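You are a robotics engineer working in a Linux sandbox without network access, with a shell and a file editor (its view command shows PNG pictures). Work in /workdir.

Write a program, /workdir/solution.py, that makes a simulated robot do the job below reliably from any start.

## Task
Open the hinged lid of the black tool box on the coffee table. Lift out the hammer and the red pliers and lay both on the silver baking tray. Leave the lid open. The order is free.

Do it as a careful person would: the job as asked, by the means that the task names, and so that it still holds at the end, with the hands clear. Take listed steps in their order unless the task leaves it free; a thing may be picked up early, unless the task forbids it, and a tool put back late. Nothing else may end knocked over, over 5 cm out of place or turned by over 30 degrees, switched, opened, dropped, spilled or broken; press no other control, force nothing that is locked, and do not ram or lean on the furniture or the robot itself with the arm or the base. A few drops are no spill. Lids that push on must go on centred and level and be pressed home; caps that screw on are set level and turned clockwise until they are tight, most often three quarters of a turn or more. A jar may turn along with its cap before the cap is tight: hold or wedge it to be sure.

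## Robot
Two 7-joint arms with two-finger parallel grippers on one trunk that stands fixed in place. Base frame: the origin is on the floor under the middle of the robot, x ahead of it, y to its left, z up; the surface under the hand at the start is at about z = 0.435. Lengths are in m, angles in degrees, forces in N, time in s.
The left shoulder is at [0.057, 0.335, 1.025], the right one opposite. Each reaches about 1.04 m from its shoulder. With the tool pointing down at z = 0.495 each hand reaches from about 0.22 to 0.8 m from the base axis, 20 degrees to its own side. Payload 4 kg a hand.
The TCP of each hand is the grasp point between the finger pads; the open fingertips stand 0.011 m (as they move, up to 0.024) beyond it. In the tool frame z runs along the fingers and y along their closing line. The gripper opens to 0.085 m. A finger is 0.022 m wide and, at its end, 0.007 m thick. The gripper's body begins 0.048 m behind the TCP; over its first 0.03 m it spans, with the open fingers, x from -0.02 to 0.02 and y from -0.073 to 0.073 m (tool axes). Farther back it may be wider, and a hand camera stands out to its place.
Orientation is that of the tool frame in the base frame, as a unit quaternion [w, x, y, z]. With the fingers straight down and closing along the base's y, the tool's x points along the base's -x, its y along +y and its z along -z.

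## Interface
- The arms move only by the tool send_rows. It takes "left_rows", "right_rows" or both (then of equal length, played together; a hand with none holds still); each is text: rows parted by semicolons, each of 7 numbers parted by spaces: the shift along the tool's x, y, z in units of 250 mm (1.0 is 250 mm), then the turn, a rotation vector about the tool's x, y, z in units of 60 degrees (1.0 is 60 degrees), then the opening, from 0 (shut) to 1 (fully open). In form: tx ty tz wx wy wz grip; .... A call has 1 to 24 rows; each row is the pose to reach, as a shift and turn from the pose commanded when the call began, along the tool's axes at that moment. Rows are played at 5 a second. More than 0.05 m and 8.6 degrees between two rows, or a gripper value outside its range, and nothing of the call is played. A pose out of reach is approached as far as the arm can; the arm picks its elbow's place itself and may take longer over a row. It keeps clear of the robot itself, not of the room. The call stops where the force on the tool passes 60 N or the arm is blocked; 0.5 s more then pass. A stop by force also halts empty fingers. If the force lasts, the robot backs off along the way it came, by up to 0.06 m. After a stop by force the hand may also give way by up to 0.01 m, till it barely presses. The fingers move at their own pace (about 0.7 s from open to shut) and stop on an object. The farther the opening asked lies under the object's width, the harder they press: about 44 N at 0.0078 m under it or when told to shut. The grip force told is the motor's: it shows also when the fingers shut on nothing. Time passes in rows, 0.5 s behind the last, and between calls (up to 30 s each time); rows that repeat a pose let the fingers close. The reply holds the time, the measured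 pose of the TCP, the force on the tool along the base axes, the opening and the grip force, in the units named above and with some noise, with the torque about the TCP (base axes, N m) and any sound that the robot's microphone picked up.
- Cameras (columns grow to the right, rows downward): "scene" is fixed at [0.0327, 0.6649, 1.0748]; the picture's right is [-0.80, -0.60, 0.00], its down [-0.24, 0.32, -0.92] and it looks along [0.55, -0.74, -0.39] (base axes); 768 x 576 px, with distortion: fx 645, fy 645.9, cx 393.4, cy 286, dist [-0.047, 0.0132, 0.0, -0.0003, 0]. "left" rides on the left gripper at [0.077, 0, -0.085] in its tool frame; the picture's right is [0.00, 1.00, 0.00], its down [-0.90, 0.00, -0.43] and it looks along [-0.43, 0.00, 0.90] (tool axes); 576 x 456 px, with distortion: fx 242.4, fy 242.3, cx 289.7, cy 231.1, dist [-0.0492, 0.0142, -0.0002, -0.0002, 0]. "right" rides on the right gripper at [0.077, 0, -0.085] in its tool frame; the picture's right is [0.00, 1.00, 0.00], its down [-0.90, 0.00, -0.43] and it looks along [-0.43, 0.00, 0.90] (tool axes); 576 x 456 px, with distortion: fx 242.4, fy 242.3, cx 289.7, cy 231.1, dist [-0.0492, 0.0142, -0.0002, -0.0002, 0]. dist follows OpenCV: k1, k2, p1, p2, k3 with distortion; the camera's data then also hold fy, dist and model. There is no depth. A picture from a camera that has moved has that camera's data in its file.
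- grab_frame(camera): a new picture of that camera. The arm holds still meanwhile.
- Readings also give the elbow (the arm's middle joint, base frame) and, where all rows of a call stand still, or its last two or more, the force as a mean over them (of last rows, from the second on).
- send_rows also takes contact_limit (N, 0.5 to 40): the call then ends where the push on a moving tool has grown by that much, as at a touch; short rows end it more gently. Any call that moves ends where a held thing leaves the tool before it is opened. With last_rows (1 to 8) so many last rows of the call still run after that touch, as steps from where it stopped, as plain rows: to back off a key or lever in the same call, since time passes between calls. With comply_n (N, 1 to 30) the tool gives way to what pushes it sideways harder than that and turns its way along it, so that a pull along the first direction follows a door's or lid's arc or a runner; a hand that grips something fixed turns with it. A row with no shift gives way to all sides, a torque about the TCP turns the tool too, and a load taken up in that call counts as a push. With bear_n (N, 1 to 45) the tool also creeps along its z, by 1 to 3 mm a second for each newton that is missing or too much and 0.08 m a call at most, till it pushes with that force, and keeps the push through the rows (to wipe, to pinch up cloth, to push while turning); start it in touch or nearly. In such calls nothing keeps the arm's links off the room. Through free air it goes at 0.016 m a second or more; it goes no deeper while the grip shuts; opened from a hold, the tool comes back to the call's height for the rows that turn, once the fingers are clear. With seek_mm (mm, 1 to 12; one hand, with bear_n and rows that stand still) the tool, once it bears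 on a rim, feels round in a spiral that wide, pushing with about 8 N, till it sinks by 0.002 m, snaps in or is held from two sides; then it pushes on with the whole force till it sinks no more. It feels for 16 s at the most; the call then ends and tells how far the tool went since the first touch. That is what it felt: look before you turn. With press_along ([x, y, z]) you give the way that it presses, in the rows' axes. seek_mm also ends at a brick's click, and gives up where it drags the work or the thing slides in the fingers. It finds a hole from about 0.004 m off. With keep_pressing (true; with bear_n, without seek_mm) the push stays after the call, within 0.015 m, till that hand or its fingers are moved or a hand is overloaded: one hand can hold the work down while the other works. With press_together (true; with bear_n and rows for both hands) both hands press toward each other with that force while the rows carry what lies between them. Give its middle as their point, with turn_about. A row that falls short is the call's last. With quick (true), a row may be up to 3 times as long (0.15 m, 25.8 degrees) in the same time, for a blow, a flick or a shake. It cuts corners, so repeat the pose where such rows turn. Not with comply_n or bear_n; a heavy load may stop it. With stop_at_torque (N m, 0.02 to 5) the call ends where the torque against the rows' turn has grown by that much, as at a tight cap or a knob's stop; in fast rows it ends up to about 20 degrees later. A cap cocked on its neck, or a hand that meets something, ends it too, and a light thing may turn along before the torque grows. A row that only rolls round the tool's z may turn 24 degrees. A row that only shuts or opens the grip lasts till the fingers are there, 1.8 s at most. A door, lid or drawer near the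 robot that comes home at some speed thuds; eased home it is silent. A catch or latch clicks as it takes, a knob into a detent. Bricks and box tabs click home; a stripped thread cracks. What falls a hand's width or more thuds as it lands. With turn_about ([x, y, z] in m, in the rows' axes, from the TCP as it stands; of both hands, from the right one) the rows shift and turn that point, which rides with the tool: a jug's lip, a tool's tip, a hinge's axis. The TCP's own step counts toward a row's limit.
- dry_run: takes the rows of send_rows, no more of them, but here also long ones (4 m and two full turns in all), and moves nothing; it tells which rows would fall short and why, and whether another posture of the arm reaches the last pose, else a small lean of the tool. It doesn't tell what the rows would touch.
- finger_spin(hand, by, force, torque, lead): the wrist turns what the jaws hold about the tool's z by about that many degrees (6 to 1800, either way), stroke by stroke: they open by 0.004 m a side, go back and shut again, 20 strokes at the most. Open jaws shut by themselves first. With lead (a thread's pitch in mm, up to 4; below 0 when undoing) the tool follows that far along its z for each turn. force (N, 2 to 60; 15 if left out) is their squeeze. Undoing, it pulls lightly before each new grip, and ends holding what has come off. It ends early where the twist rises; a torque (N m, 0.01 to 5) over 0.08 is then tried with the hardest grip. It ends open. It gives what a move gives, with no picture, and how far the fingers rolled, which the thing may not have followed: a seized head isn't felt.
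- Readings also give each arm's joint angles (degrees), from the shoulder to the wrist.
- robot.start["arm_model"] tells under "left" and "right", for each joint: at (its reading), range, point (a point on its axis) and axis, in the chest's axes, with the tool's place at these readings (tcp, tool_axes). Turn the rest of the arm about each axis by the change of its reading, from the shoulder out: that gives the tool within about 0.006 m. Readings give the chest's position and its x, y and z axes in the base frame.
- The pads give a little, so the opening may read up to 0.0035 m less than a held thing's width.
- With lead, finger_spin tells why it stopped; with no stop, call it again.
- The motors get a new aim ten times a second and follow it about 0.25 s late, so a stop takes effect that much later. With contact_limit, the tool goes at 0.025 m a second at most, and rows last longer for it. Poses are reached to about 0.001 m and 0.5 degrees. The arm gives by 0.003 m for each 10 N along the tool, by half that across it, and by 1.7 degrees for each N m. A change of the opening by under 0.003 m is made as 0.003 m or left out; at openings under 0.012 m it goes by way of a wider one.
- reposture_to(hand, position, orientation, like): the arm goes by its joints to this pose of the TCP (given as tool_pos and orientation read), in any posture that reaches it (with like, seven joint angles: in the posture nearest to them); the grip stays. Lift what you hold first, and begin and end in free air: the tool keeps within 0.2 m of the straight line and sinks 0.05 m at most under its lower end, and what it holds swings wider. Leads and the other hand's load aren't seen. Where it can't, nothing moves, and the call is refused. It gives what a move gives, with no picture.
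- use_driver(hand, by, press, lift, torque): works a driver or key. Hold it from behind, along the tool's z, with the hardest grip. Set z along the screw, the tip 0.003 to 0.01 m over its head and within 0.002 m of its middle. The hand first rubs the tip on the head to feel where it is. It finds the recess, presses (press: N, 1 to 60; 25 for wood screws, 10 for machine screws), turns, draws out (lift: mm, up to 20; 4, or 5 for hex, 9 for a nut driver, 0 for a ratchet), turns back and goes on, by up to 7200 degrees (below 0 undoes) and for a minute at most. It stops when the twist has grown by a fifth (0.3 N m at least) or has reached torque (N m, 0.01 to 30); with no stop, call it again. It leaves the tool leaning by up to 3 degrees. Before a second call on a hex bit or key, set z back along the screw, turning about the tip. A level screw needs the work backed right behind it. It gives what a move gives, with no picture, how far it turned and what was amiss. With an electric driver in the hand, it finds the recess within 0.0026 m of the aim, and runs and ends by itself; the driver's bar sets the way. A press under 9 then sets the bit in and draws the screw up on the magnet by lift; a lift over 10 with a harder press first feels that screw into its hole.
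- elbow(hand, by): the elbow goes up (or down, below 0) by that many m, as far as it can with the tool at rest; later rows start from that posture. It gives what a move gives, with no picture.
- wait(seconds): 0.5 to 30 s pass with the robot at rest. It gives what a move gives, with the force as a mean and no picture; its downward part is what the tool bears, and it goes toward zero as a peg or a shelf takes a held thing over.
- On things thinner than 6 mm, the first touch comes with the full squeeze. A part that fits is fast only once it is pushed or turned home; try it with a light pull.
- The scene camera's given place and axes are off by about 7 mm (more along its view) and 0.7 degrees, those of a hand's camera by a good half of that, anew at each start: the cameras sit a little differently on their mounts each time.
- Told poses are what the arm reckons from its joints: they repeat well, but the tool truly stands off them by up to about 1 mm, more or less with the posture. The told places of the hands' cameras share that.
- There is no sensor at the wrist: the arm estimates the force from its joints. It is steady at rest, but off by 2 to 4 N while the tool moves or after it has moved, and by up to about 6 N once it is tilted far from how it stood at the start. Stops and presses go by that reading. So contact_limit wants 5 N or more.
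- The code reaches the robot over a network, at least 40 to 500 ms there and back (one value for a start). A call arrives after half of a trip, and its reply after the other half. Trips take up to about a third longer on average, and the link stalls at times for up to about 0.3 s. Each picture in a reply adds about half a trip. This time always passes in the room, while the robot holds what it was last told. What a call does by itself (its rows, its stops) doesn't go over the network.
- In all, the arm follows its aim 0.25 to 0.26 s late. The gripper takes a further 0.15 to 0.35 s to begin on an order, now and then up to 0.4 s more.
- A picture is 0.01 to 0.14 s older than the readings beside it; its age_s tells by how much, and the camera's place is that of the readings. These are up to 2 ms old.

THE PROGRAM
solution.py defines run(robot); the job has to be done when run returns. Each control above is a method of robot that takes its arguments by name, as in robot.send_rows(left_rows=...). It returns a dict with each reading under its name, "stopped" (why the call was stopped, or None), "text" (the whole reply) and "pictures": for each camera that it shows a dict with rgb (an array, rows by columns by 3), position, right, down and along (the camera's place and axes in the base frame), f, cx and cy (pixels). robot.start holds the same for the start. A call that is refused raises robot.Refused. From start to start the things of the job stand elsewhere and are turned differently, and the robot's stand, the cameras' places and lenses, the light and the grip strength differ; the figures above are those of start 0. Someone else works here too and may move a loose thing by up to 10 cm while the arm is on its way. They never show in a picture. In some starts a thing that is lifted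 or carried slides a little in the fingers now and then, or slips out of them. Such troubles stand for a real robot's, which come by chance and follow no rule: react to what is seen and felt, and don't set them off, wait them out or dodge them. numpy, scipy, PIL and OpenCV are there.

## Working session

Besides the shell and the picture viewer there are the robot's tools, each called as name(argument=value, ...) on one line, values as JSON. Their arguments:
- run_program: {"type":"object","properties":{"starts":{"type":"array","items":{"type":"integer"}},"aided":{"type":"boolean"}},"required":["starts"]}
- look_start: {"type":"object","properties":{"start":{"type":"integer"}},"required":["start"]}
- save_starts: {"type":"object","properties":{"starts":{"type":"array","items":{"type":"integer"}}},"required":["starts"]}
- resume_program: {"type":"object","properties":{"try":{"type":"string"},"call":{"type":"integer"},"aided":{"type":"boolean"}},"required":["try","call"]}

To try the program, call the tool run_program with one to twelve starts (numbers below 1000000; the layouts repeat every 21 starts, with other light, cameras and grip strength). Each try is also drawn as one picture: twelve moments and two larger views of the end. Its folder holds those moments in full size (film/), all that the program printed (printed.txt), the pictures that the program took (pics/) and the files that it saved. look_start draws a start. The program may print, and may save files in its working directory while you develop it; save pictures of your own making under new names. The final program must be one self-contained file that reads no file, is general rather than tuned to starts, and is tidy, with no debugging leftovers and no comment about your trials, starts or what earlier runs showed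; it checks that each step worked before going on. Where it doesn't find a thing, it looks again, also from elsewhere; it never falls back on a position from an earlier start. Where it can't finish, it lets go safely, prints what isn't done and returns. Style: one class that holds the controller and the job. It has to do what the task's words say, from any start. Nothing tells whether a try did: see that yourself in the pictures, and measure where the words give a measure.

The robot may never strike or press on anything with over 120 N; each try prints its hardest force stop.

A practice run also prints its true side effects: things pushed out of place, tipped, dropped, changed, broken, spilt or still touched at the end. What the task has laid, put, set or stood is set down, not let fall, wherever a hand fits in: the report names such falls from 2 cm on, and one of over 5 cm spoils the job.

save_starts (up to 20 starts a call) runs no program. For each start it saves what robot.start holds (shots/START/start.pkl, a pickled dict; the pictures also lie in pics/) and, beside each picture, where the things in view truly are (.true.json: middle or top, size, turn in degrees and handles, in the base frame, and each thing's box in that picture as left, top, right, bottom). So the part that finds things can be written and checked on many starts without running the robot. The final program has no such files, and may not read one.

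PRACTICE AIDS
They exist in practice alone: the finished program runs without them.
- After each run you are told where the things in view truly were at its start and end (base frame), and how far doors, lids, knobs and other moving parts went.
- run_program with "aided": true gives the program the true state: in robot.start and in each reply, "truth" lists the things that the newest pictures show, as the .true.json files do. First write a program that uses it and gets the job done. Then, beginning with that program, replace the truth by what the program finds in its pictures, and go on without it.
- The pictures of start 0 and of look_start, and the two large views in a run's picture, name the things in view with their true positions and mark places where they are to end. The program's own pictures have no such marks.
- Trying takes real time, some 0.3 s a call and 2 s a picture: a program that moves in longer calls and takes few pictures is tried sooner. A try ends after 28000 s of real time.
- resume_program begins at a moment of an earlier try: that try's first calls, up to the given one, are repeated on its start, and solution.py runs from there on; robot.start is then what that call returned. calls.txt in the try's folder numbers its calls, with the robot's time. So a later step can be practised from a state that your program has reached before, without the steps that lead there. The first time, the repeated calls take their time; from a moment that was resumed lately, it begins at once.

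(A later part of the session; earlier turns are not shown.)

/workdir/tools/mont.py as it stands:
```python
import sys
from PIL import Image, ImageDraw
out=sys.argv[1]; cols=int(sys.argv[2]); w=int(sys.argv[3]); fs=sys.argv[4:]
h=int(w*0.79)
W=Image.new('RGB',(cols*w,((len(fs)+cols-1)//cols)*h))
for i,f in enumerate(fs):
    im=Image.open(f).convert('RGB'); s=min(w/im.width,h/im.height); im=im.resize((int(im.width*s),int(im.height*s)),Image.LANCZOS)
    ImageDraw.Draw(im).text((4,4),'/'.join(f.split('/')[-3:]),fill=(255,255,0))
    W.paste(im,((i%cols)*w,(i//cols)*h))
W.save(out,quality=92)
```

run_program(starts=[220,221,222,223,224,225,226,227,228,229])

```text
start 220: the program ran to its end; ended at 413 s after 163 calls; force stops 0; side effects: none; picture: runs/051_start220/film.png
truly, at the start (base frame, m): tool box lid middle [0.433, 0.061, 0.602], turned to -0.0 degrees (shut 0.0, open 105.0); baking tray middle [0.421, -0.227, 0.444], turned -1.0 degrees
truly, at the end (base frame, m): tool box lid middle [0.429, -0.118, 0.652], turned to 105.0 degrees (shut 0.0, open 105.0); hammer middle [0.42, -0.274, 0.455], turned 179.0 degrees; baking tray middle [0.421, -0.227, 0.444], turned -1.0 degrees; pliers middle [0.493, -0.192, 0.447], turned -179.0 degrees
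truly, parts that move: tool box lid turns from 0 (shut) to 105 (open) degrees: -0 at the start, -0 to 105 on the way, 105 at the end
Done.

start 221: the program ran to its end; ended at 723 s after 233 calls; force stops 0; side effects: none; picture: runs/051_start221/film.png
truly, at the start (base frame, m): tool box lid middle [0.57, 0.161, 0.602], turned to -0.0 degrees (shut 0.0, open 105.0); baking tray middle [0.525, -0.232, 0.444], turned 177.0 degrees
truly, at the end (base frame, m): tool box lid middle [0.566, -0.017, 0.652], turned to 105.0 degrees (shut 0.0, open 105.0); hammer middle [0.519, -0.26, 0.455], turned 176.0 degrees; baking tray middle [0.525, -0.232, 0.444], turned 177.0 degrees; pliers middle [0.526, -0.163, 0.447], turned 176.0 degrees
truly, parts that move: tool box lid turns from 0 (shut) to 105 (open) degrees: -0 at the start, -0 to 105 on the way, 105 at the end
Done.

start 222: the program ran to its end; ended at 576 s after 173 calls; force stops 0; side effects: none; picture: runs/051_start222/film.png
truly, at the start (base frame, m): tool box lid middle [0.613, 0.111, 0.602], turned to -0.0 degrees (shut 0.0, open 105.0); baking tray middle [0.639, -0.204, 0.444], turned -177.0 degrees
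truly, at the end (base frame, m): tool box lid middle [0.608, -0.068, 0.652], turned to 105.0 degrees (shut 0.0, open 105.0); hammer middle [0.638, -0.246, 0.455], turned -177.0 degrees; baking tray middle [0.639, -0.204, 0.444], turned -177.0 degrees; pliers middle [0.635, -0.15, 0.447], turned -177.0 degrees
truly, parts that move: tool box lid turns from 0 (shut) to 105 (open) degrees: -0 at the start, -0 to 105 on the way, 105 at the end
Done.

start 223: the program ran to its end; ended at 504 s after 173 calls; force stops 0; side effects: none; picture: runs/051_start223/film.png
truly, at the start (base frame, m): tool box lid middle [0.718, 0.161, 0.602], turned to -0.0 degrees (shut 0.0, open 105.0); baking tray middle [0.617, -0.183, 0.444], turned 177.0 degrees
truly, at the end (base frame, m): tool box lid middle [0.713, -0.019, 0.652], turned to 105.0 degrees (shut 0.0, open 105.0); hammer middle [0.608, -0.208, 0.455], turned 176.0 degrees; baking tray middle [0.617, -0.183, 0.444], turned 177.0 degrees; pliers middle [0.581, -0.124, 0.447], turned 180.0 degrees
truly, parts that move: tool box lid turns from 0 (shut) to 105 (open) degrees: -0 at the start, -0 to 105 on the way, 105 at the end
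Done.

start 224: the program ran to its end; ended at 489 s after 173 calls; force stops 0; side effects: none; picture: runs/051_start224/film.png
truly, at the start (base frame, m): tool box lid middle [0.696, 0.161, 0.602], turned to -0.0 degrees (shut 0.0, open 105.0); baking tray middle [0.676, -0.155, 0.444], turned -176.0 degrees
truly, at the end (base frame, m): tool box lid middle [0.689, -0.019, 0.652], turned to 105.0 degrees (shut 0.0, open 105.0); hammer middle [0.676, -0.183, 0.455], turned -176.0 degrees; baking tray middle [0.676, -0.155, 0.444], turned -176.0 degrees; pliers middle [0.667, -0.102, 0.447], turned -175.0 degrees
truly, parts that move: tool box lid turns from 0 (shut) to 105 (open) degrees: -0 at the start, -0 to 105 on the way, 105 at the end
Done.

start 225: the program ran to its end; ended at 567 s after 190 calls; force stops 0; side effects: none; picture: runs/051_start225/film.png
truly, at the start (base frame, m): tool box lid middle [0.706, 0.161, 0.602], turned to -0.0 degrees (shut 0.0, open 105.0); baking tray middle [0.662, -0.143, 0.444], turned -173.0 degrees
truly, at the end (base frame, m): tool box lid middle [0.704, -0.018, 0.652], turned to 105.0 degrees (shut 0.0, open 105.0); hammer middle [0.658, -0.169, 0.455], turned -172.0 degrees; baking tray middle [0.662, -0.143, 0.444], turned -173.0 degrees; pliers middle [0.577, -0.088, 0.447], turned -161.0 degrees
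truly, parts that move: tool box lid turns from 0 (shut) to 105 (open) degrees: -0 at the start, -0 to 105 on the way, 105 at the end
Done.

start 226: the program ran to its end; ended at 457 s after 167 calls; force stops 0; side effects: none; picture: runs/051_start226/film.png
truly, at the start (base frame, m): tool box lid middle [0.52, 0.073, 0.602], turned to -0.0 degrees (shut 0.0, open 105.0); baking tray middle [0.52, -0.238, 0.444], turned -180.0 degrees
truly, at the end (base frame, m): tool box lid middle [0.517, -0.111, 0.652], turned to 105.0 degrees (shut 0.0, open 105.0); hammer middle [0.518, -0.285, 0.455], turned -180.0 degrees; baking tray middle [0.52, -0.238, 0.444], turned 180.0 degrees; pliers middle [0.508, -0.187, 0.447], turned -153.0 degrees
truly, parts that move: tool box lid turns from 0 (shut) to 105 (open) degrees: -0 at the start, -0 to 105 on the way, 105 at the end
Done.

start 227: the program ran to its end; ended at 748 s after 249 calls; force stops 0; side effects: none; picture: runs/051_start227/film.png
truly, at the start (base frame, m): tool box lid middle [0.581, 0.161, 0.602], turned to -0.0 degrees (shut 0.0, open 105.0); baking tray middle [0.604, -0.167, 0.444], turned 166.0 degrees
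truly, at the end (base frame, m): tool box lid middle [0.577, -0.022, 0.652], turned to 105.0 degrees (shut 0.0, open 105.0); hammer middle [0.59, -0.212, 0.455], turned 166.0 degrees; baking tray middle [0.604, -0.167, 0.444], turned 166.0 degrees; pliers middle [0.638, -0.12, 0.447], turned -166.0 degrees
truly, parts that move: tool box lid turns from 0 (shut) to 105 (open) degrees: -0 at the start, -0 to 105 on the way, 105 at the end
Done.

start 228: the program ran to its end; ended at 564 s after 173 calls; force stops 0; side effects: none; picture: runs/051_start228/film.png
truly, at the start (base frame, m): tool box lid middle [0.652, 0.111, 0.602], turned to -0.0 degrees (shut 0.0, open 105.0); baking tray middle [0.638, -0.194, 0.444], turned -164.0 degrees
truly, at the end (base frame, m): tool box lid middle [0.65, -0.074, 0.652], turned to 105.0 degrees (shut 0.0, open 105.0); hammer middle [0.648, -0.236, 0.455], turned -165.0 degrees; baking tray middle [0.638, -0.194, 0.444], turned -164.0 degrees; pliers middle [0.59, -0.152, 0.447], turned -164.0 degrees
truly, parts that move: tool box lid turns from 0 (shut) to 105 (open) degrees: -0 at the start, -0 to 105 on the way, 105 at the end
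Done.

start 229: the program ran to its end; ended at 535 s after 187 calls; force stops 0; side effects: none; picture: runs/051_start229/film.png
truly, at the start (base frame, m): tool box lid middle [0.674, 0.061, 0.602], turned to -0.0 degrees (shut 0.0, open 105.0); baking tray middle [0.657, -0.27, 0.444], turned -12.0 degrees
truly, at the end (base frame, m): tool box lid middle [0.67, -0.116, 0.652], turned to 105.0 degrees (shut 0.0, open 105.0); hammer middle [0.644, -0.31, 0.455], turned 167.0 degrees; baking tray middle [0.657, -0.27, 0.444], turned -12.0 degrees; pliers middle [0.69, -0.216, 0.447], turned -167.0 degrees
truly, parts that move: tool box lid turns from 0 (shut) to 105 (open) degrees: -0 at the start, -0 to 105 on the way, 105 at the end
Done.
```

```bash
cd /workdir && python3 - <<'E'
import glob
from PIL import Image, ImageDraw
import json, numpy as np
tiles=[]
for s in range(220,230):
    fs=sorted(glob.glob('runs/051_start%d/pics/*.png'%s))
    im=Image.open(fs[-1]).convert('RGB')
    im=im.crop((110,0,470,290)).resize((396,319),Image.LANCZOS)
    ImageDraw.Draw(im).text((4,4),'%d %s (%d pics)'%(s,fs[-1].split('/')[-1],len(fs)),fill=(255,255,0))
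    tiles.append(im)
W=Image.new('RGB',(396*5,319*2))
for i,t in enumerate(tiles): W.paste(t,((i%5)*396,(i//5)*319))
W.save('out/ends051.jpg',quality=92)
E
for s in 220 221 222 223 224 225 226 227 228 229; do echo -n "$s: "; awk '{printf "%s ", substr($4,1,1)=="s"?"s":(substr($4,1,1)=="g"?"G":(substr($4,1,1)=="r"?"R":""))}' runs/051_start$s/calls.txt | tr -d ' ' ; echo; done
```

```text
220: RsGRRsGsRsGssssRsGssssssssssRRsGsRsGsssssssssssRRsGRsGRRssGsssGsssssGsssssssRsGRsGRRssGsssGssssssRsGRRssGsssGsssssGsssssssRsGRsGRsGRsGR
221: RsGRRsGsRRsGssssRsGssssssssssRRsGsRRsGsssssssssssRRsGRsGRssGsssGsssssRsGRssGsssGsssssGsssssssRRsGRRsGRssGsssGssssssssRsGRRssGsssGsssRRsGRssGsssGssssssssRsGRRssGsssGsssssGsssssssRsGRRsGRRsGRsGR
222: RsGRRsGsRRsGssssRsGssssssssssRRsGsRRsGsssssssssssRRsGRsGRRssGsssGsssssGsssssssRsGRRsGRssGsssGssssssssRsGRRssGsssGsssssGsssssssRsGRRsGRRsGRsGR
223: RsGRRsGsRRsGssssRsGssssssssssRRsGsRRsGsssssssssssRRsGRsGRssGsssGsssssGsssssssRRsGRRsGRssGsssGssssssssRsGRssGsssGsssssGsssssssRRsGRRsGRRsGRsGR
224: RsGRRsGsRRsGssssRsGssssssssssRRsGsRRsGsssssssssssRRsGRsGRssGsssGsssssGsssssssRRsGRRsGRssGsssGssssssssRsGRRssGsssGsssssGsssssssRsGRRsGRRsGRsGR
225: RsGRRsGsRRsGssssRsGssssssssssRRsGsRRsGsssssssssssRRsGRsGRssGsssGsssssGssssssssRRsGRRsGRssGsssGssssssssRsGRssGsssGsssRsGRssGsssGsssssGsssssssRRsGRRsGRRsGRsGR
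226: RsGRRsGsRRsGssssRsGssssssssssRRsGsRsGsssssssssssRRsGRsGRRssGsssGsssssGsssssssRsGRsGRRssGsssGssssssssRsGRRssGsssGsssssGsssssssRsGRsGRsGRsGR
227: RsGRRsGsRRsGssssRsGssssssssssRRsGsRRsGsssssssssssRRsGRsGRssGsssGssssssRsGRssGsssGsssssRsGRssGsssGsssssRsGRRssGssGsssRRsGRRssGsssGsssssGsssssssRsGRRsGRssGsssGssssssssRsGRRssGsssGsssssGssssssssRsGRRsGRRsGRsGR
228: RsGRRsGsRRsGssssRsGssssssssssRRsGsRRsGsssssssssssRRsGRsGRRssGsssGsssssGsssssssRsGRRsGRssGsssGssssssssRsGRRssGsssGsssssGsssssssRsGRRsGRRsGRsGR
229: RsGRRsGsRRsGssssRsGssssssssssRRsGsRRsGsssssssssssRRsGRsGRRssGsssGsssssGssssssssRsGRRsGRssGsssGsssssRsGRssGsssGsssRsGRRssGsssGsssssGsssssssRsGRRsGRRsGRsGR
```

View /workdir/out/ends051.jpg

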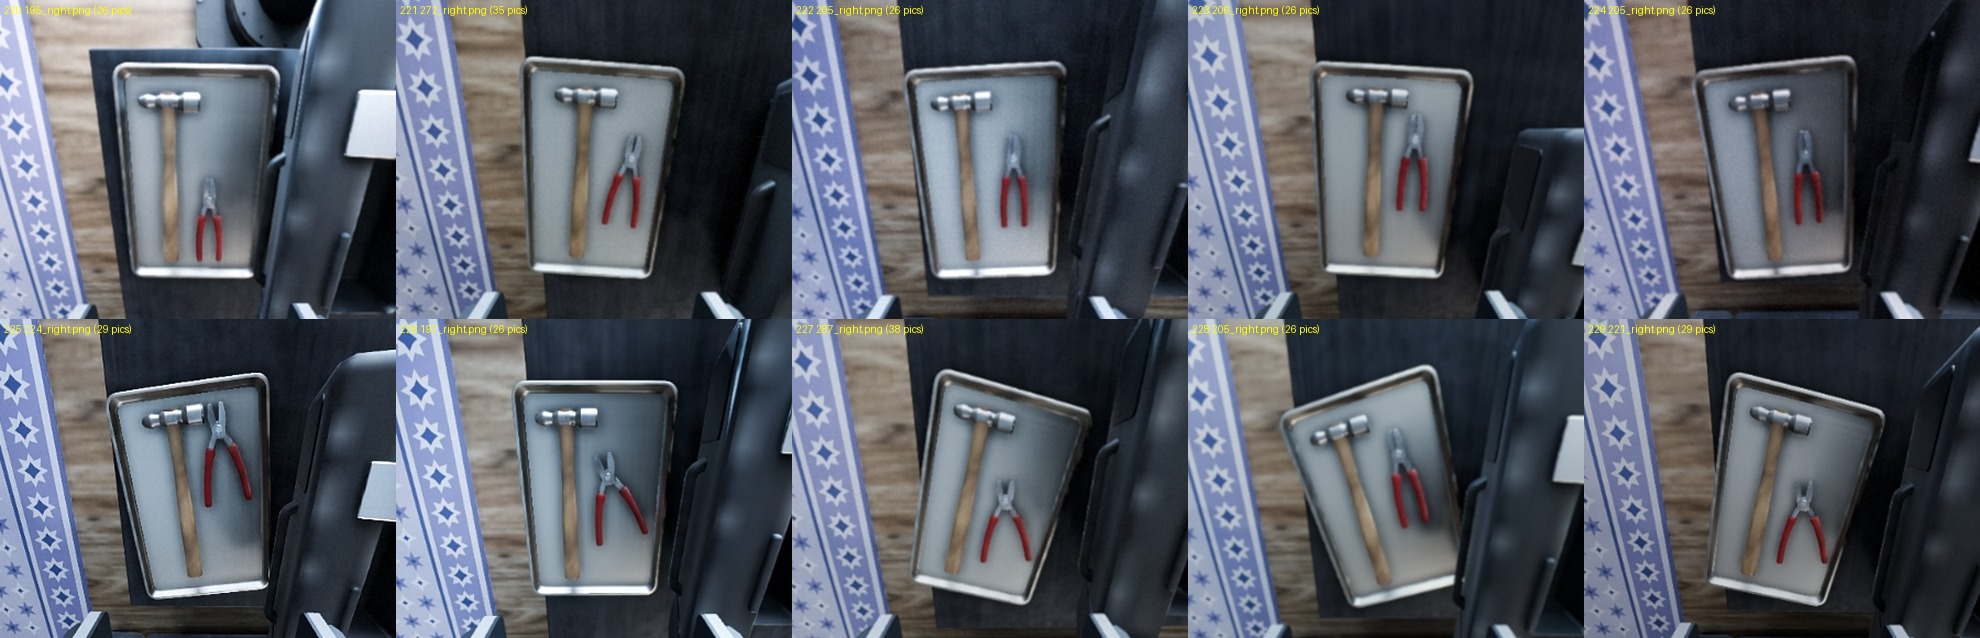

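```bash
cd /workdir && python3 tools/mont.py out/m227.jpg 6 320 $(ls runs/051_start227/pics/*.png | sed -n 11,26p) && python3 tools/mont.py out/m221.jpg 7 280 $(ls runs/051_start221/pics/*.png | sed -n '11,17p;22,28p') $(ls runs/051_start225/pics/*.png | sed -n '19,25p') $(ls runs/051_start229/pics/*.png | sed -n '16,22p'); for s in 221 225 227 229; do echo "== $s"; python3 - <<E
import re
L=[l.split() for l in open('runs/051_start$s/calls.txt')]
seq=''.join({'send_rows':'s','grab_frame':'G','reposture_to':'R','dry_run':'d'}.get(l[3],'?') for l in L)
for m in re.finditer('Gs{2,3}G[sd]+[RG]',seq):
    i=m.start(); j=m.end()
    print(m.group(), L[i][0], [round(float(L[k][1])-float(L[k-1][1]),1) for k in range(i+1,j-1)])
E
done
```

```text
== 221
GsssGsssssR 74 [5.8, 2.4, 2.1, 0.3, 1.7, 5.7, 2.5, 1.6, 2.8]
GsssGssssdsG 92 [5.7, 2.4, 2.3, 0.3, 2.2, 5.6, 2.7, 2.0, 0.3, 4.1]
GsssGsdsssssssR 127 [5.7, 2.5, 2.2, 0.3, 1.9, 0.4, 5.6, 1.7, 2.7, 1.4, 0.9, 1.4, 3.5]
GsssGsssR 151 [6.0, 2.4, 2.1, 0.3, 1.1, 1.4, 3.4]
GsssGsdsssssssR 169 [5.8, 2.4, 2.1, 0.3, 1.5, 0.3, 4.2, 1.8, 2.8, 1.4, 0.9, 1.4, 3.6]
GsssGssssdsG 193 [5.8, 2.4, 2.0, 0.3, 1.6, 5.6, 2.6, 2.3, 0.3, 3.6]
== 225
GsssGssssdsG 74 [5.7, 2.2, 2.0, 0.2, 1.7, 5.5, 2.4, 2.1, 0.3, 3.8]
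GsssGsdsssssssR 110 [5.7, 2.1, 2.2, 0.1, 1.5, 0.2, 3.9, 1.7, 2.9, 1.2, 0.9, 1.5, 3.3]
GsssGsssR 132 [5.6, 2.3, 2.1, 0.2, 1.0, 1.3, 3.3]
GsssGssssdsG 148 [5.6, 2.3, 2.1, 0.2, 1.4, 5.4, 2.5, 2.1, 0.2, 4.1]
== 227
GsssGssssssR 74 [5.6, 2.2, 2.2, 0.1, 1.5, 5.4, 2.4, 1.4, 1.6, 1.8]
GsssGsssssR 93 [5.6, 2.2, 2.0, 0.1, 2.1, 1.4, 1.5, 1.2, 3.8]
GsssGsdssssR 111 [5.6, 2.2, 1.9, 0.1, 1.8, 0.1, 3.7, 1.4, 1.2, 3.2]
GssGsssR 132 [5.6, 2.3, 0.1, 1.0, 1.2, 3.1]
GsssGssssdsG 151 [5.6, 2.3, 1.8, 0.1, 2.0, 5.4, 2.7, 2.1, 0.2, 3.7]
GsssGsdsssssssR 184 [5.5, 2.2, 2.1, 0.1, 1.3, 0.1, 5.4, 1.6, 2.6, 1.3, 0.8, 1.2, 3.3]
GsssGssssdsG 208 [5.5, 2.2, 1.8, 0.1, 1.4, 5.4, 2.4, 2.2, 0.1, 3.6]
== 229
GsssGssssdsG 76 [5.7, 2.5, 1.9, 0.2, 2.1, 5.5, 2.5, 2.2, 0.3, 3.6]
GsssGsdssssR 110 [5.7, 2.1, 1.8, 0.2, 1.7, 0.1, 1.6, 1.5, 1.4, 3.3]
GsssGsssR 129 [5.7, 2.0, 1.9, 0.2, 1.1, 1.4, 3.3]
GsssGssssdsG 147 [5.6, 2.3, 2.1, 0.2, 1.4, 5.4, 2.5, 2.1, 0.2, 3.9]
```

View /workdir/out/m227.jpg

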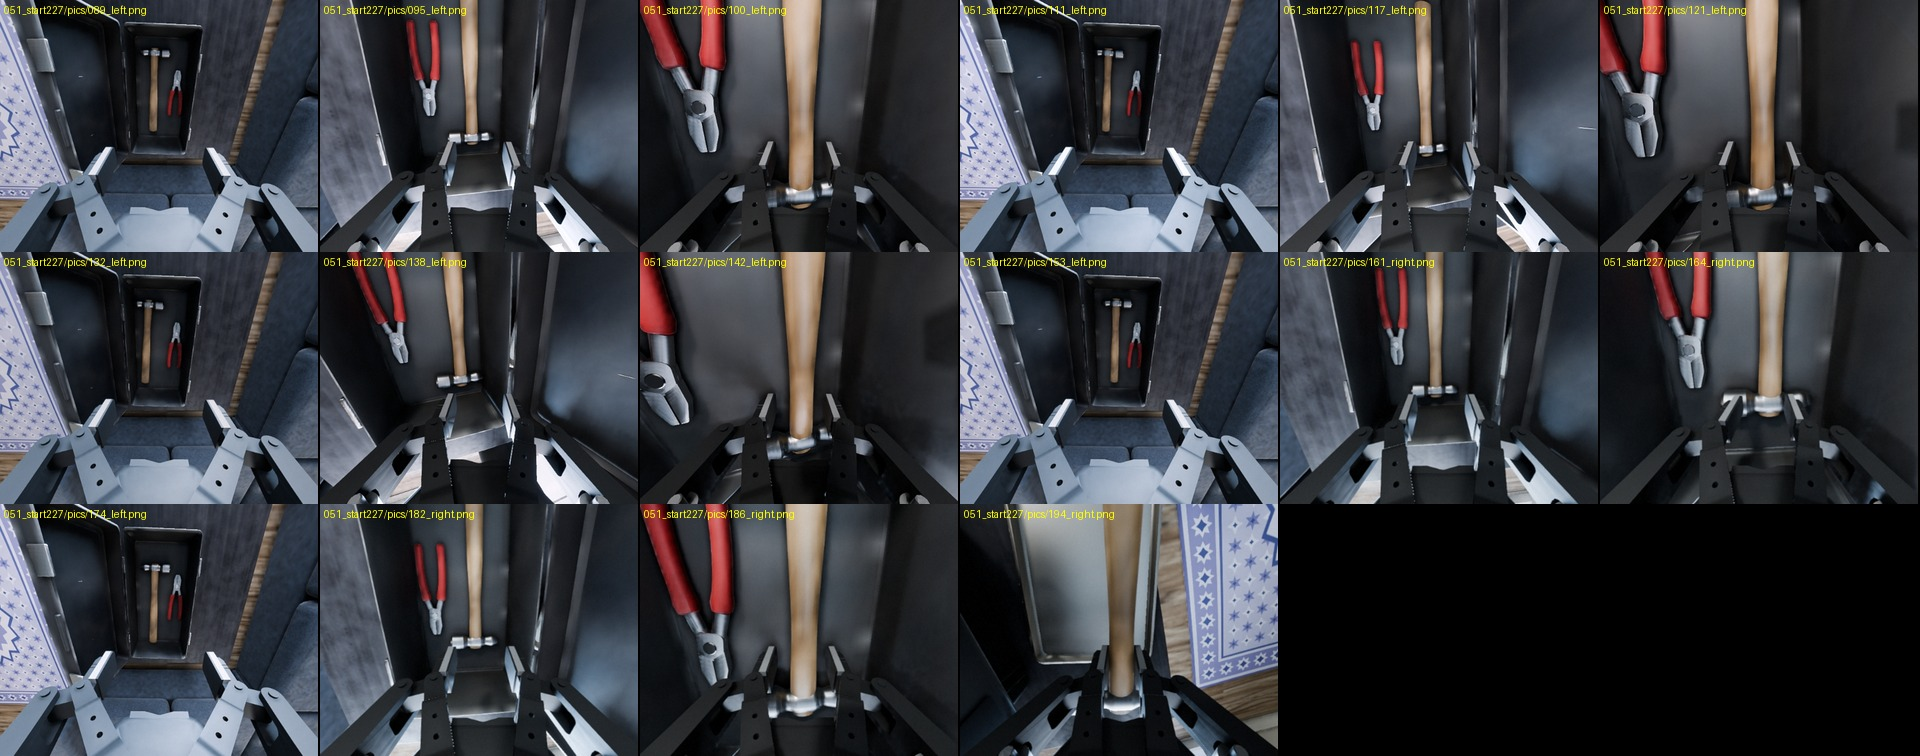

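View /workdir/out/m221.jpg

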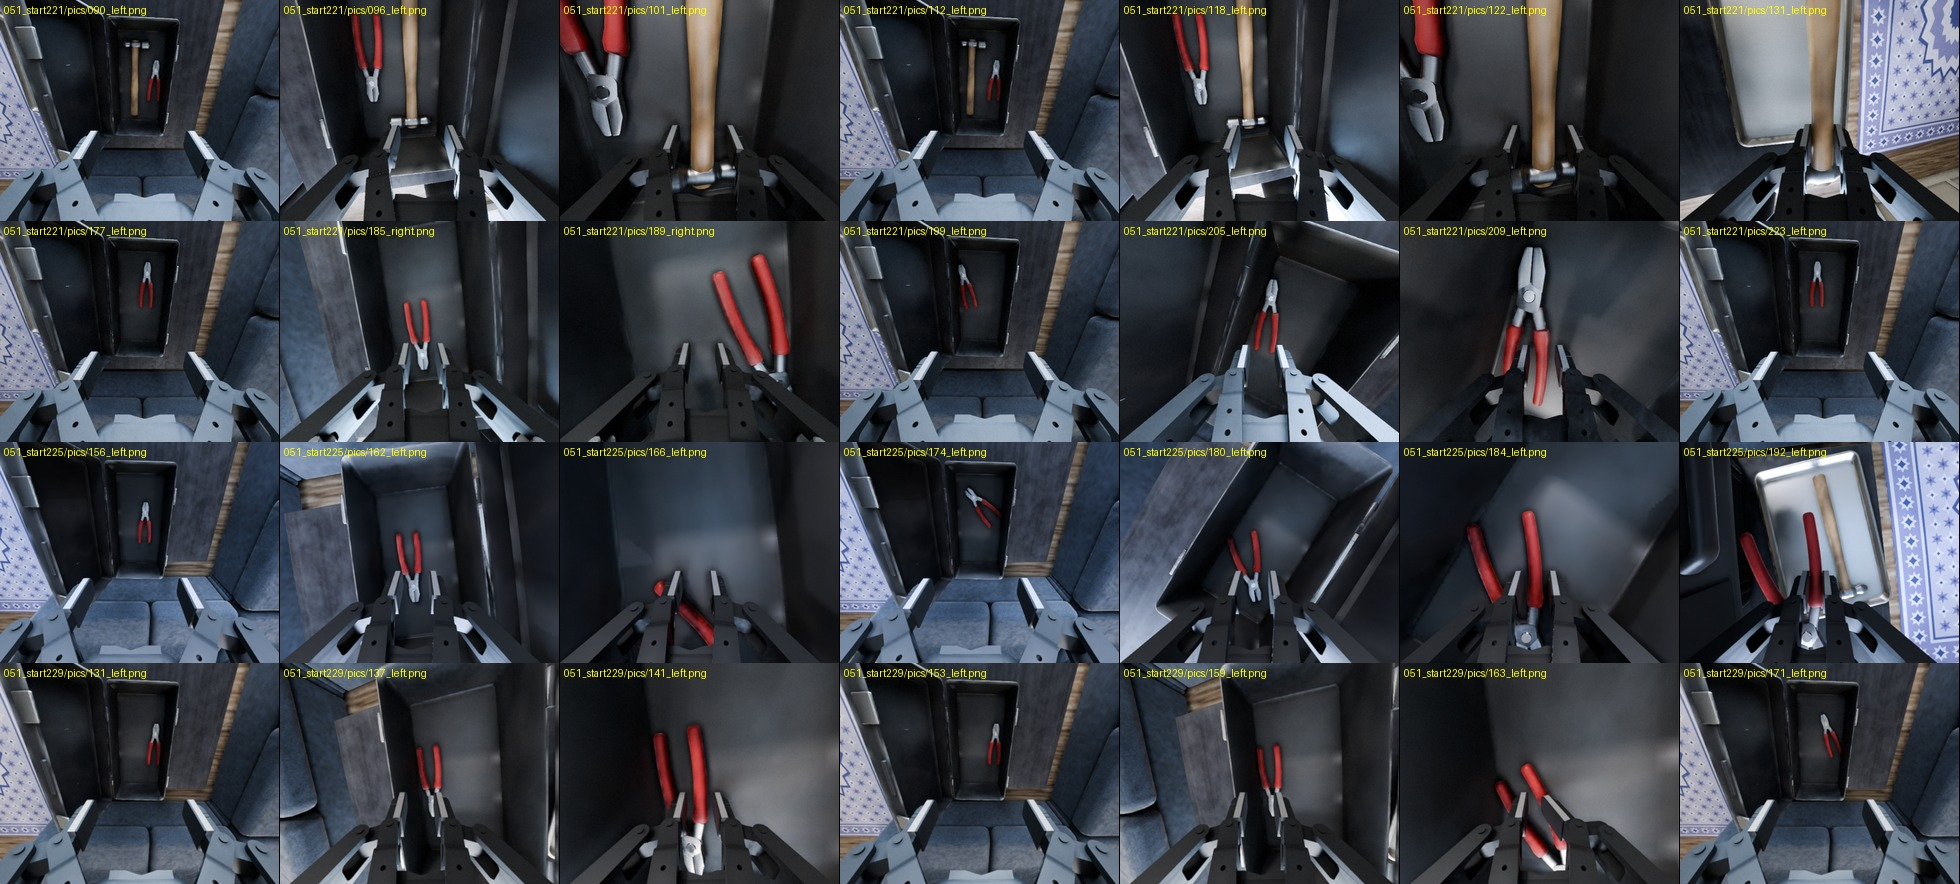

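```bash
cd /workdir && cat > solution.py <<'E'
def run(robot):
    s = robot.start
    print(s['stopped'])
    for h in ('left', 'right'):
        print(h, s[h + '_tool_pos'], s[h + '_orientation'], 'gap', s[h + '_finger_gap'], 'grip', s[h + '_gripper_force'], 'force', s[h + '_force'])
    print(s['clock'], s['text'][-160:])
E
sed -n 74,86p runs/051_start221/calls.txt; echo; sed -n '74,86p;93,103p;111,122p' runs/051_start227/calls.txt; echo; sed -n 110,121p runs/051_start229/calls.txt
```

```text
74 224.6 s grab_frame
75 230.4 s send_rows
76 232.8 s send_rows
77 234.9 s send_rows
78 235.2 s grab_frame
79 236.9 s send_rows
80 242.6 s send_rows
81 245.1 s send_rows
82 246.7 s send_rows
83 249.5 s send_rows
84 258.7 s reposture_to
85 259.1 s dry_run
86 260.7 s send_rows

74 219.8 s grab_frame
75 225.4 s send_rows
76 227.6 s send_rows
77 229.8 s send_rows
78 229.9 s grab_frame
79 231.4 s send_rows
80 236.8 s send_rows
81 239.2 s send_rows
82 240.6 s send_rows
83 242.2 s send_rows
84 244.0 s send_rows
85 252.5 s reposture_to
86 252.6 s dry_run
93 275.2 s grab_frame
94 280.8 s send_rows
95 283.0 s send_rows
96 285.0 s send_rows
97 285.1 s grab_frame
98 287.2 s send_rows
99 288.6 s send_rows
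100 290.1 s send_rows
101 291.3 s send_rows
102 295.1 s send_rows
103 304.6 s reposture_to
111 330.9 s grab_frame
112 336.5 s send_rows
113 338.7 s send_rows
114 340.6 s send_rows
115 340.7 s grab_frame
116 342.5 s send_rows
117 342.6 s dry_run
118 346.3 s send_rows
119 347.7 s send_rows
120 348.9 s send_rows
121 352.1 s send_rows
122 360.8 s reposture_to

110 315.1 s grab_frame
111 320.8 s send_rows
112 322.9 s send_rows
113 324.7 s send_rows
114 324.9 s grab_frame
115 326.6 s send_rows
116 326.7 s dry_run
117 328.3 s send_rows
118 329.8 s send_rows
119 331.2 s send_rows
120 334.5 s send_rows
121 344.0 s reposture_to
```

resume_program(try="051_start221", call=79)

```text
start 221: the program ran to its end; ended at 237 s after 0 calls; force stops 0; side effects: hammer is still touched; picture: runs/052_start221/film.png
truly, at the start (base frame, m): tool box lid middle [0.57, 0.161, 0.602], turned to -0.0 degrees (shut 0.0, open 105.0); baking tray middle [0.525, -0.232, 0.444], turned 177.0 degrees
truly, at the end (base frame, m): tool box lid middle [0.566, -0.017, 0.652], turned to 105.0 degrees (shut 0.0, open 105.0); hammer middle [0.57, 0.132, 0.455], turned 178.0 degrees; baking tray middle [0.525, -0.232, 0.444], turned 177.0 degrees; tool box middle [0.571, 0.157, 0.496], turned 178.0 degrees
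truly, parts that move: tool box lid turns from 0 (shut) to 105 (open) degrees: -0 at the start, -0 to 105 on the way, 105 at the end
None
left [0.4746, 0.1373, 0.4667] [0.069, 0.995, -0.009, 0.077] gap 0.0244 grip 43.0 force [-0.9, 0.6, 3.8]
right [0.4204, -0.5201, 0.9601] [0.0, 0.001, 1.0, 0.001] gap 0.0455 grip 0.0 force [-1.2, -0.2, 0.8]
236.9 oints allow a turn about the tool's z of: [310.0, -270.0]
chest position: [-0.0, 0.0001, 1.0249]
chest axes: [[1.0, 0.0, 0.0], [0.0, 1.0, 0.0], [0.0, 0.0, 1.0]]
```

resume_program(try="051_start221", call=81)

```text
start 221: the program ran to its end; ended at 245 s after 0 calls; force stops 0; side effects: hammer is still touched; picture: runs/053_start221/film.png
truly, at the start (base frame, m): tool box lid middle [0.57, 0.161, 0.602], turned to -0.0 degrees (shut 0.0, open 105.0); baking tray middle [0.525, -0.232, 0.444], turned 177.0 degrees
truly, at the end (base frame, m): tool box lid middle [0.566, -0.017, 0.652], turned to 105.0 degrees (shut 0.0, open 105.0); hammer middle [0.57, 0.133, 0.618], turned 178.0 degrees; baking tray middle [0.525, -0.232, 0.444], turned 177.0 degrees; pliers middle [0.572, 0.225, 0.447], turned 178.0 degrees; tool box middle [0.571, 0.157, 0.496], turned 178.0 degrees
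truly, parts that move: tool box lid turns from 0 (shut) to 105 (open) degrees: -0 at the start, -0 to 105 on the way, 105 at the end
None
left [0.4743, 0.1391, 0.6298] [0.07, 0.994, -0.013, 0.077] gap 0.0244 grip 43.1 force [-0.6, 2.5, -4.9]
right [0.4205, -0.5201, 0.96] [0.0, 0.001, 1.0, 0.001] gap 0.0455 grip 0.0 force [-1.1, 0.0, 0.7]
245.2 ow a turn about the tool's z of: [290.0, -250.0]
chest position: [0.0001, 0.0001, 1.0249]
chest axes: [[1.0, 0.0, -0.0001], [0.0, 1.0, 0.0], [0.0001, 0.0, 1.0]]
```

resume_program(try="051_start227", call=79)

```text
start 227: the program ran to its end; ended at 231 s after 0 calls; force stops 0; side effects: hammer is still touched; picture: runs/054_start227/film.png
truly, at the start (base frame, m): tool box lid middle [0.581, 0.161, 0.602], turned to -0.0 degrees (shut 0.0, open 105.0); baking tray middle [0.604, -0.167, 0.444], turned 166.0 degrees
truly, at the end (base frame, m): tool box lid middle [0.577, -0.021, 0.652], turned to 105.0 degrees (shut 0.0, open 105.0); hammer middle [0.581, 0.13, 0.455], turned 178.0 degrees; baking tray middle [0.604, -0.167, 0.444], turned 166.0 degrees; tool box middle [0.582, 0.154, 0.496], turned 178.0 degrees
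truly, parts that move: tool box lid turns from 0 (shut) to 105 (open) degrees: -0 at the start, -0 to 105 on the way, 105 at the end
None
left [0.4859, 0.1354, 0.466] [0.07, 0.995, -0.011, 0.075] gap 0.0245 grip 41.9 force [-0.6, 0.1, 2.4]
right [0.4198, -0.5203, 0.9601] [0.001, 0.0, 1.0, -0.001] gap 0.0452 grip 0.1 force [-0.1, -1.4, 1.6]
231.4 low a turn about the tool's z of: [310.0, -270.0]
chest position: [-0.0, -0.0001, 1.0246]
chest axes: [[1.0, 0.0, 0.0001], [0.0, 1.0, 0.0], [-0.0001, 0.0, 1.0]]
```

resume_program(try="051_start227", call=82)

```text
start 227: the program ran to its end; ended at 241 s after 0 calls; force stops 0; side effects: hammer is still touched; picture: runs/055_start227/film.png
truly, at the start (base frame, m): tool box lid middle [0.581, 0.161, 0.602], turned to -0.0 degrees (shut 0.0, open 105.0); baking tray middle [0.604, -0.167, 0.444], turned 166.0 degrees
truly, at the end (base frame, m): tool box lid middle [0.577, -0.021, 0.652], turned to 105.0 degrees (shut 0.0, open 105.0); hammer middle [0.579, 0.132, 0.859], turned 177.0 degrees; baking tray middle [0.604, -0.167, 0.444], turned 166.0 degrees; pliers middle [0.583, 0.221, 0.447], turned 178.0 degrees; tool box middle [0.582, 0.154, 0.496], turned 178.0 degrees
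truly, parts that move: tool box lid turns from 0 (shut) to 105 (open) degrees: -0 at the start, -0 to 105 on the way, 105 at the end
None
left [0.4841, 0.138, 0.87] [0.073, 0.994, -0.016, 0.077] gap 0.0245 grip 41.5 force [0.5, 1.1, -3.8]
right [0.42, -0.5201, 0.96] [0.0, 0.0, 1.0, -0.001] gap 0.0452 grip 0.0 force [-0.4, -2.6, 1.8]
241.4 ow a turn about the tool's z of: [80.0, -330.0]
chest position: [0.0001, -0.0001, 1.0246]
chest axes: [[1.0, 0.0, -0.0001], [0.0, 1.0, 0.0], [0.0001, 0.0, 1.0]]
```

```bash
cd /workdir && sed -n 420,708p out/final_v3.py
```

```text
        ranked = []
        for cost, option in sorted(((option[0] + self.stretch(*option[1:3]), option) for option in options),
                                   key=lambda entry: entry[0]):
            hand, ways = option[1:3]
            if cost == np.inf or len(ranked) >= 4 and cost + 0.3 > ranked[0][0]:
                break
            ways = [self.raised(ways[0], max(self.SAFE, ways[0][0][2])), *ways]
            for effort, joints in self.ranked_postures(hand, ways, load)[:2]:
                change = np.abs(joints - self.joints(hand)).max() / 1200.0
                ranked.append((cost + effort + change, joints, ways, option))
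            ranked.sort(key=lambda entry: entry[0])
        for _, joints, ways, option in ranked[:8]:
            hand = option[1]
            self.make_room(hand, ways)
            if self.rise(hand) and self.reposture(hand, ways[0], joints) and self.in_reach(hand, ways[1:]):
                return option
        return None

    def make_room(self, hand, ways):
        """Unless the other hand backs the box, raise it, and park it if it is near the ways."""
        other = self.HANDS[1 - self.HANDS.index(hand)]
        side = np.sign(self.PARK[other][1])
        if other != self.backing and self.rise(other):
            if min(side * (self.pose(other)[0][1] - way[0][1]) for way in ways) < 0.4:
                self.park(other)

    def park(self, hand):
        pose = np.array(self.PARK[hand]), self.DOWN
        return self.is_at(hand, pose) or bool(self.choose([(0.0, hand, [pose])]))

    # -------------------------------------------------------------- seeing

    def picture(self, hand):
        """The newest picture of a hand's camera, with the points of each finger that hide the view."""
        picture = dict(self.now['pictures'][hand])
        position, rotation = self.pose(hand)
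        half, tip = self.gap(hand) / 2, self.tip_reach(self.gap(hand))
        outline = [(half, tip), (half + 0.008, tip), (half + 0.034, tip - 0.048),
                   (0.072, -0.07), (min(half, 0.02), -0.06)]
        fingers = [[(x, side * y, z) for y, z in outline for x in (-0.011, 0.013)] for side in (-1, 1)]
        picture['fingers'] = list(np.array(fingers) @ rotation.T + position)
        picture['position'] = picture['position'] + rotation @ self.arms[hand]['eye error']
        picture['shades'] = np.log(picture['rgb'].astype(np.float32) + 12.0)
        return picture

    @staticmethod
    def project(picture, points):
        """Columns and rows of points in a picture; far outside it for points that the lens does not take in."""
        right, down, along = np.moveaxis((points - picture['position'])
                                         @ np.array([picture['right'], picture['down'], picture['along']]).T, -1, 0)
        x, y = right / np.maximum(along, 1e-3), down / np.maximum(along, 1e-3)
        k1, k2, p1, p2, k3 = picture['dist']
        r2 = np.minimum(x * x + y * y, 4.0)
        radial = 1 + r2 * (k1 + r2 * (k2 + r2 * k3))
        column = picture['cx'] + picture['f'] * (x * radial + 2 * p1 * x * y + p2 * (r2 + 2 * x * x))
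        row = picture['cy'] + picture['fy'] * (y * radial + p1 * (r2 + 2 * y * y) + 2 * p2 * x * y)
        return [np.where((along > 0.01) & (r2 < 4.0), value, -99.0).astype(np.float32) for value in (column, row)]

    def calibrate(self, hand):
        """Find how far the hand's camera sits off its told place, from the bright sides of the open fingers."""
        picture, (position, rotation) = self.picture(hand), self.pose(hand)
        half, tip = self.gap(hand) / 2, self.tip_reach(self.gap(hand))
        bounds = [((half + across, tip - back), (out, 0)) for across, out in ((0.0005, -1), (0.007, 1))
                  for back in np.linspace(0.006, 0.033, 6)]
        bounds += [((half + across, tip - back), (0, out)) for back, out in ((0.002, 1), (0.037, -1))
                   for across in (0.002, 0.005)]
        points = np.array([(0.011, side * y, z) for (y, z), _ in bounds for side in (-1, 1)])
        outward = np.array([(0.0, side * y, z) for _, (y, z) in bounds for side in (-1, 1)])
        errors = np.array(list(itertools.product(range(-13, 14), range(-13, 14), range(-20, 21)))) * 0.001

        def brightness(by):
            columns, rows = self.project(picture, (points + by * outward - errors[:, None]) @ rotation.T + position)
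            return cv2.remap(picture['shades'].mean(axis=2), columns, rows, cv2.INTER_LINEAR)

        contrast = np.tanh((brightness(-0.001) - brightness(0.001)) / 0.4).mean(axis=1)
        if contrast.max() > 0.3:
            self.arms[hand]['eye error'] += errors[contrast > contrast.max() - 0.02].mean(axis=0)

    def box_blocks(self):
        """The corners of the box's four walls and of its lid."""
        xs, ys = ((-half, half) for half in self.BOX_HALF)
        walls = [((x,), ys) for x in xs] + [(xs, (y,)) for y in ys]
        blocks = [list(itertools.product(*wall, (self.TABLE, self.RIM))) for wall in walls]
        lid = np.array(list(itertools.product(xs, ys, (self.RIM, self.LID_TOP))))
        blocks.append((lid - self.HINGE) @ self.turn('x', self.lid_angle).T + self.HINGE)
        return [self.from_place(self.places['box'], block) for block in blocks]

    def edge_map(self, picture, cue, height, corner, cells, blocks):
        """A square of a level plane: its edges as complex numbers, and where it is in view.

        A number's size is the edge's strength, from 0 to 1. Its angle is the direction in which
        the cue grows, or twice that for cues whose edges may go either way.
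        """
        mix, faint, order = self.CUES[cue]
        x, y = np.meshgrid(*(start + np.arange(cells) * self.CELL for start in corner))
        columns, rows = self.project(picture, np.dstack([x, y, np.full_like(x, height)]))
        seen = cv2.remap(np.ones(picture['rgb'].shape[:2], np.uint8), columns, rows, cv2.INTER_NEAREST)
        eye = picture['position']
        for block in blocks:
            shadow = eye[:2] + (block - eye)[:, :2] * (eye[2] - height) / np.maximum(eye[2] - block[:, 2:], 0.005)
            cv2.fillConvexPoly(seen, cv2.convexHull(np.int32((shadow - corner) / self.CELL)), 0)
        seen = cv2.erode(seen, np.ones((3, 3), np.uint8)).astype(np.float32)
        flat = cv2.remap(picture['shades'], columns, rows, cv2.INTER_LINEAR, borderMode=cv2.BORDER_REPLICATE)
        flat = cv2.GaussianBlur(flat, (0, 0), 0.7) @ np.float32(mix).T
        slope = np.gradient(flat, axis=1) + 1j * np.gradient(flat, axis=0)
        edges = seen * (slope ** order).sum(axis=2) / ((np.abs(slope) ** 2).sum(axis=2) + faint ** 2) ** (order / 2)
        return gaussian_filter(edges, 0.7) - gaussian_filter(edges, 6.0) * (order - 1), seen

    def strokes(self, shape, spread):
        """(cue, height, points, normals) of each stroke of an outline; points and normals as complex numbers."""
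        mirrors, lines = self.OUTLINES[shape]
        strokes = []
        for cue, height, corners in lines:
            corners = self.opened(np.array(corners) @ (0.001, 0.001j), spread)
            way = np.r_[0.0, np.cumsum(np.abs(np.diff(corners)))]
            points = np.interp(np.linspace(0.0, way[-1], int(way[-1] / 0.003) + 2), way, corners)
            normals = 1j * np.gradient(points) / np.abs(np.gradient(points))
            for x, y in mirrors:
                strokes.append((cue, height, *(x * part.real + 1j * y * part.imag for part in (points, normals))))
        return strokes

    def opened(self, points, spread):
        """Points of the pliers, as complex numbers, with each half turned about the rivet by the spread."""
        arms = points - self.RIVET
        return self.RIVET + arms * np.exp(1j * np.radians(spread) * np.sign(arms.real * arms.imag))

    def candidates(self, strokes, maps, yaws, border):
        """Places (in cells of the maps) at which the strokes lie on many edges, best first."""
        small = {key: cv2.pyrDown(cv2.GaussianBlur(np.dstack([edges.real, edges.imag]), (0, 0), 0.8))
                 for key, (edges, _) in maps.items()}
        half, peaks = border // 2, []
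        for yaw in yaws:
            spin = np.exp(1j * np.radians(yaw))
            templates = {key: np.zeros((2 * half + 1,) * 2, np.complex64) for key in maps}
            for cue, height, points, normals in strokes:
                cells = np.round(points * spin / (2 * self.CELL)) + half * (1 + 1j)
                np.add.at(templates[cue, height], (cells.imag.astype(int), cells.real.astype(int)),
                          (normals * spin) ** self.CUES[cue][2] / np.sqrt(len(points)))
            match = sum(cv2.matchTemplate(small[key], np.dstack([template.real, template.imag]), cv2.TM_CCORR)
                        for key, template in templates.items())
            for _ in range(2):
                _, best, _, (column, row) = cv2.minMaxLoc(match)
                peaks.append((best, 2 * (column + half), 2 * (row + half), yaw))
                cv2.circle(match, (column, row), 3, -99.0, -1)
        chosen = []
        for _, *place in sorted(peaks, reverse=True):
            if all(self.distance(place, other) > 5 or abs(self.wrap(place[2] - other[2])) > 10 for other in chosen):
                chosen.append(place)
        return chosen[:5]

    def support(self, strokes, maps, place):
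        """For each stroke, the mean strength of the edges along it and the share of it that is in view."""
        spin, result = np.exp(1j * np.radians(place[2])), []
        for cue, height, points, normals in strokes:
            cells = points * spin / self.CELL + complex(*place[:2])
            edges, seen = (map_coordinates(layer, [cells.imag, cells.real], order=1) for layer in maps[cue, height])
            result.append(((edges * np.conj(normals * spin) ** self.CUES[cue][2]).real.mean(), seen.mean()))
        return np.array(result).T

    def refined(self, strokes, maps, start):
        """The best place near the start, and the strength of the edges along the whole outline and its part in view.

        The whole is judged by its weaker two thirds, so that a few strong lines do not pass for it.
        """
        weights = np.sqrt([len(stroke[2]) for stroke in strokes])
        weights /= weights.sum()

        def misfit(place):
            return 1e-3 * np.square(place - start).sum() - weights @ self.support(strokes, maps, place)[0]

        options = {'initial_simplex': np.vstack([start, start + np.eye(3)]), 'xatol': 0.1, 'fatol': 1e-3}
        place = minimize(misfit, start, method='Nelder-Mead', options=options).x
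        strengths, shares = self.support(strokes, maps, place)
        levels, weights = strengths / np.maximum(shares, 0.3), weights * shares
        order = np.argsort(levels)
        weaker = np.diff(np.minimum(1.5 * np.cumsum(weights[order]), weights.sum()), prepend=0.0)
        return place, np.array([weaker @ levels[order], weights @ levels / max(weights.sum(), 0.4)])

    def fits(self, shape, picture, centre, reach, yaws, spreads=(0.0,)):
        """The fits of an outline within reach of the centre, at the yaws."""
        variants = {spread: self.strokes(shape, spread) for spread in spreads}
        strokes = sum(variants.values(), [])
        border = 2 * int(max(np.abs(stroke[2]).max() for stroke in strokes) / (2 * self.CELL) + 2)
        steps = 2 * round(reach / (2 * self.CELL))
        corner = centre[:2] - (steps + border) * self.CELL
        blocks = picture['fingers'] + (self.box_blocks() if 'box' in self.places and 'box' not in shape else [])
        maps = {key: self.edge_map(picture, *key, corner, 2 * (steps + border) + 1, blocks)
                for key in {stroke[:2] for stroke in strokes}}
        found = []
        for spread, strokes in variants.items():
            for start in self.candidates(strokes, maps, yaws, border):
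                cell, strength = self.refined(strokes, maps, start)
                place = np.r_[corner + cell[:2] * self.CELL, cell[2]]
                found.append(Fit(*(strength / self.SURE[shape]), shape, place, spread))
        return found

    def spot(self, name, picture, centre):
        """The best fit of a thing in a picture, about a centre."""
        if name in self.BODY:
            spreads = range(0, 25, 3) if name == 'pliers' else [0.0]
            fits = self.fits(name, picture, centre, 0.2, range(-180, 180, 3), spreads)
        else:
            fits = self.fits(name, picture, centre, 0.32, range(-90, 90, 2))
        if name == 'box' and name in self.places:
            last = self.places[name]
            fits += self.fits('open box', picture, last, 0.12, last[2] + np.arange(-60, 61, 2))
        return max(fits, key=lambda fit: fit.whole)

    def believe(self, name, fit):
        self.places[name], self.spreads[name] = fit.place, fit.spread
        if name == 'box':
            self.lid_angle = self.LID_OPEN if fit.shape == 'open box' else 0.0
    # ------------------------------------------------------------- looking

    def view(self, hand):
        self.call('grab_frame', camera=hand)
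        return self.picture(hand)

    def survey(self, place):
        """A picture of a place from above, or None."""
        options, target = [], np.array([place[0], place[1], 0.5])
        for hand, yaw, lean in itertools.product(self.HANDS, (0.0, 90.0, -90.0), (0.0, 15.0)):
            rotation = self.turn('y', -lean) @ self.DOWN @ self.turn('z', yaw)
            ray, eye = rotation @ (-0.22, 0.0, 1.0), rotation @ self.arms[hand]['eye']
            position = target + ray * (self.SAFE + eye[2] - target[2]) / ray[2] - eye
            far = np.linalg.norm(position - self.pose(hand)[0])
            options.append((abs(yaw) / 150.0 + lean / 30.0 + far / 2.0, hand, [(position, rotation)]))
        option = self.choose(options)
        if option is None:
            return None
        self.set_gap(option[1], self.OPENING)
        return self.view(option[1])

    def look_round(self):
        """Set the cameras right, and take the first pictures as a hint of where to look for the box and the tray."""
        for hand in self.HANDS:
            self.calibrate(hand)
        pictures = [(self.picture(hand), self.pose(hand)[0] + (0.04, 0.0, 0.0)) for hand in self.HANDS]
        for name in self.FLOORS:
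            self.believe(name, max((self.spot(name, *picture) for picture in pictures), key=lambda fit: fit.whole))

    def look_into(self, holder, picture, but):
        """Note anew where the box or the tray is, and the tools in it but one."""
        tools = [name for name in self.BODY if name != but
                 and (name not in self.places or self.holder_at(self.places[name]) == holder)]
        for name in [holder, *tools]:
            fit = self.spot(name, picture, self.places[holder])
            if fit.whole > 1.0:
                self.believe(name, fit)

    def find(self, name):
        """Look for a thing from right above it: first where it was last, then all over the table."""
        holders = list(self.FLOORS) if name in self.BODY else []
        last = [holders and self.holder_at(self.places[name]) or name] if name in self.places else []
        aims = [(thing, self.places[thing]) for thing in dict.fromkeys(last + holders)]
        aims += [(None, np.array([x, y, 0.0])) for y in (0.15, -0.2) for x in (0.45, 0.68)]
        for thing, aim in aims:
            for _ in range(3):
                picture = self.survey(aim)
                if picture is None:
                    break
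                if thing in holders:
                    self.look_into(thing, picture, name)
                fit = self.spot(name, picture, aim)
                centred = self.distance(fit.place, aim) < (0.18 if holders else 0.07)
                if centred and fit.whole > 1.0:
                    self.believe(name, fit)
                    return True
                if fit.whole < 0.6 or self.distance(fit.place, aim) < 0.03:
                    break
                thing, aim = None, fit.place
        return False

    def stayed(self, name, hand, follow=False):
        """A close look before a touch. False if the thing seems to have been moved; else its place may follow the look.

        A thing that was doubted, and then found at the same place again, is taken to be there.
        """
        place = self.places[name]
        fits = self.fits(name, self.view(hand), place, 0.012, place[2] + np.arange(-4, 5, 2), [self.spreads[name]])
        fit = max(fits, key=lambda fit: fit.part)
        if fit.part > 1.0:
            if follow:
                self.believe(name, fit)
            return True
        before, self.doubted[name] = self.doubted.get(name), place
        return before is not None and self.distance(before, place) < 0.015

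    # ------------------------------------------------------------- the lid
```

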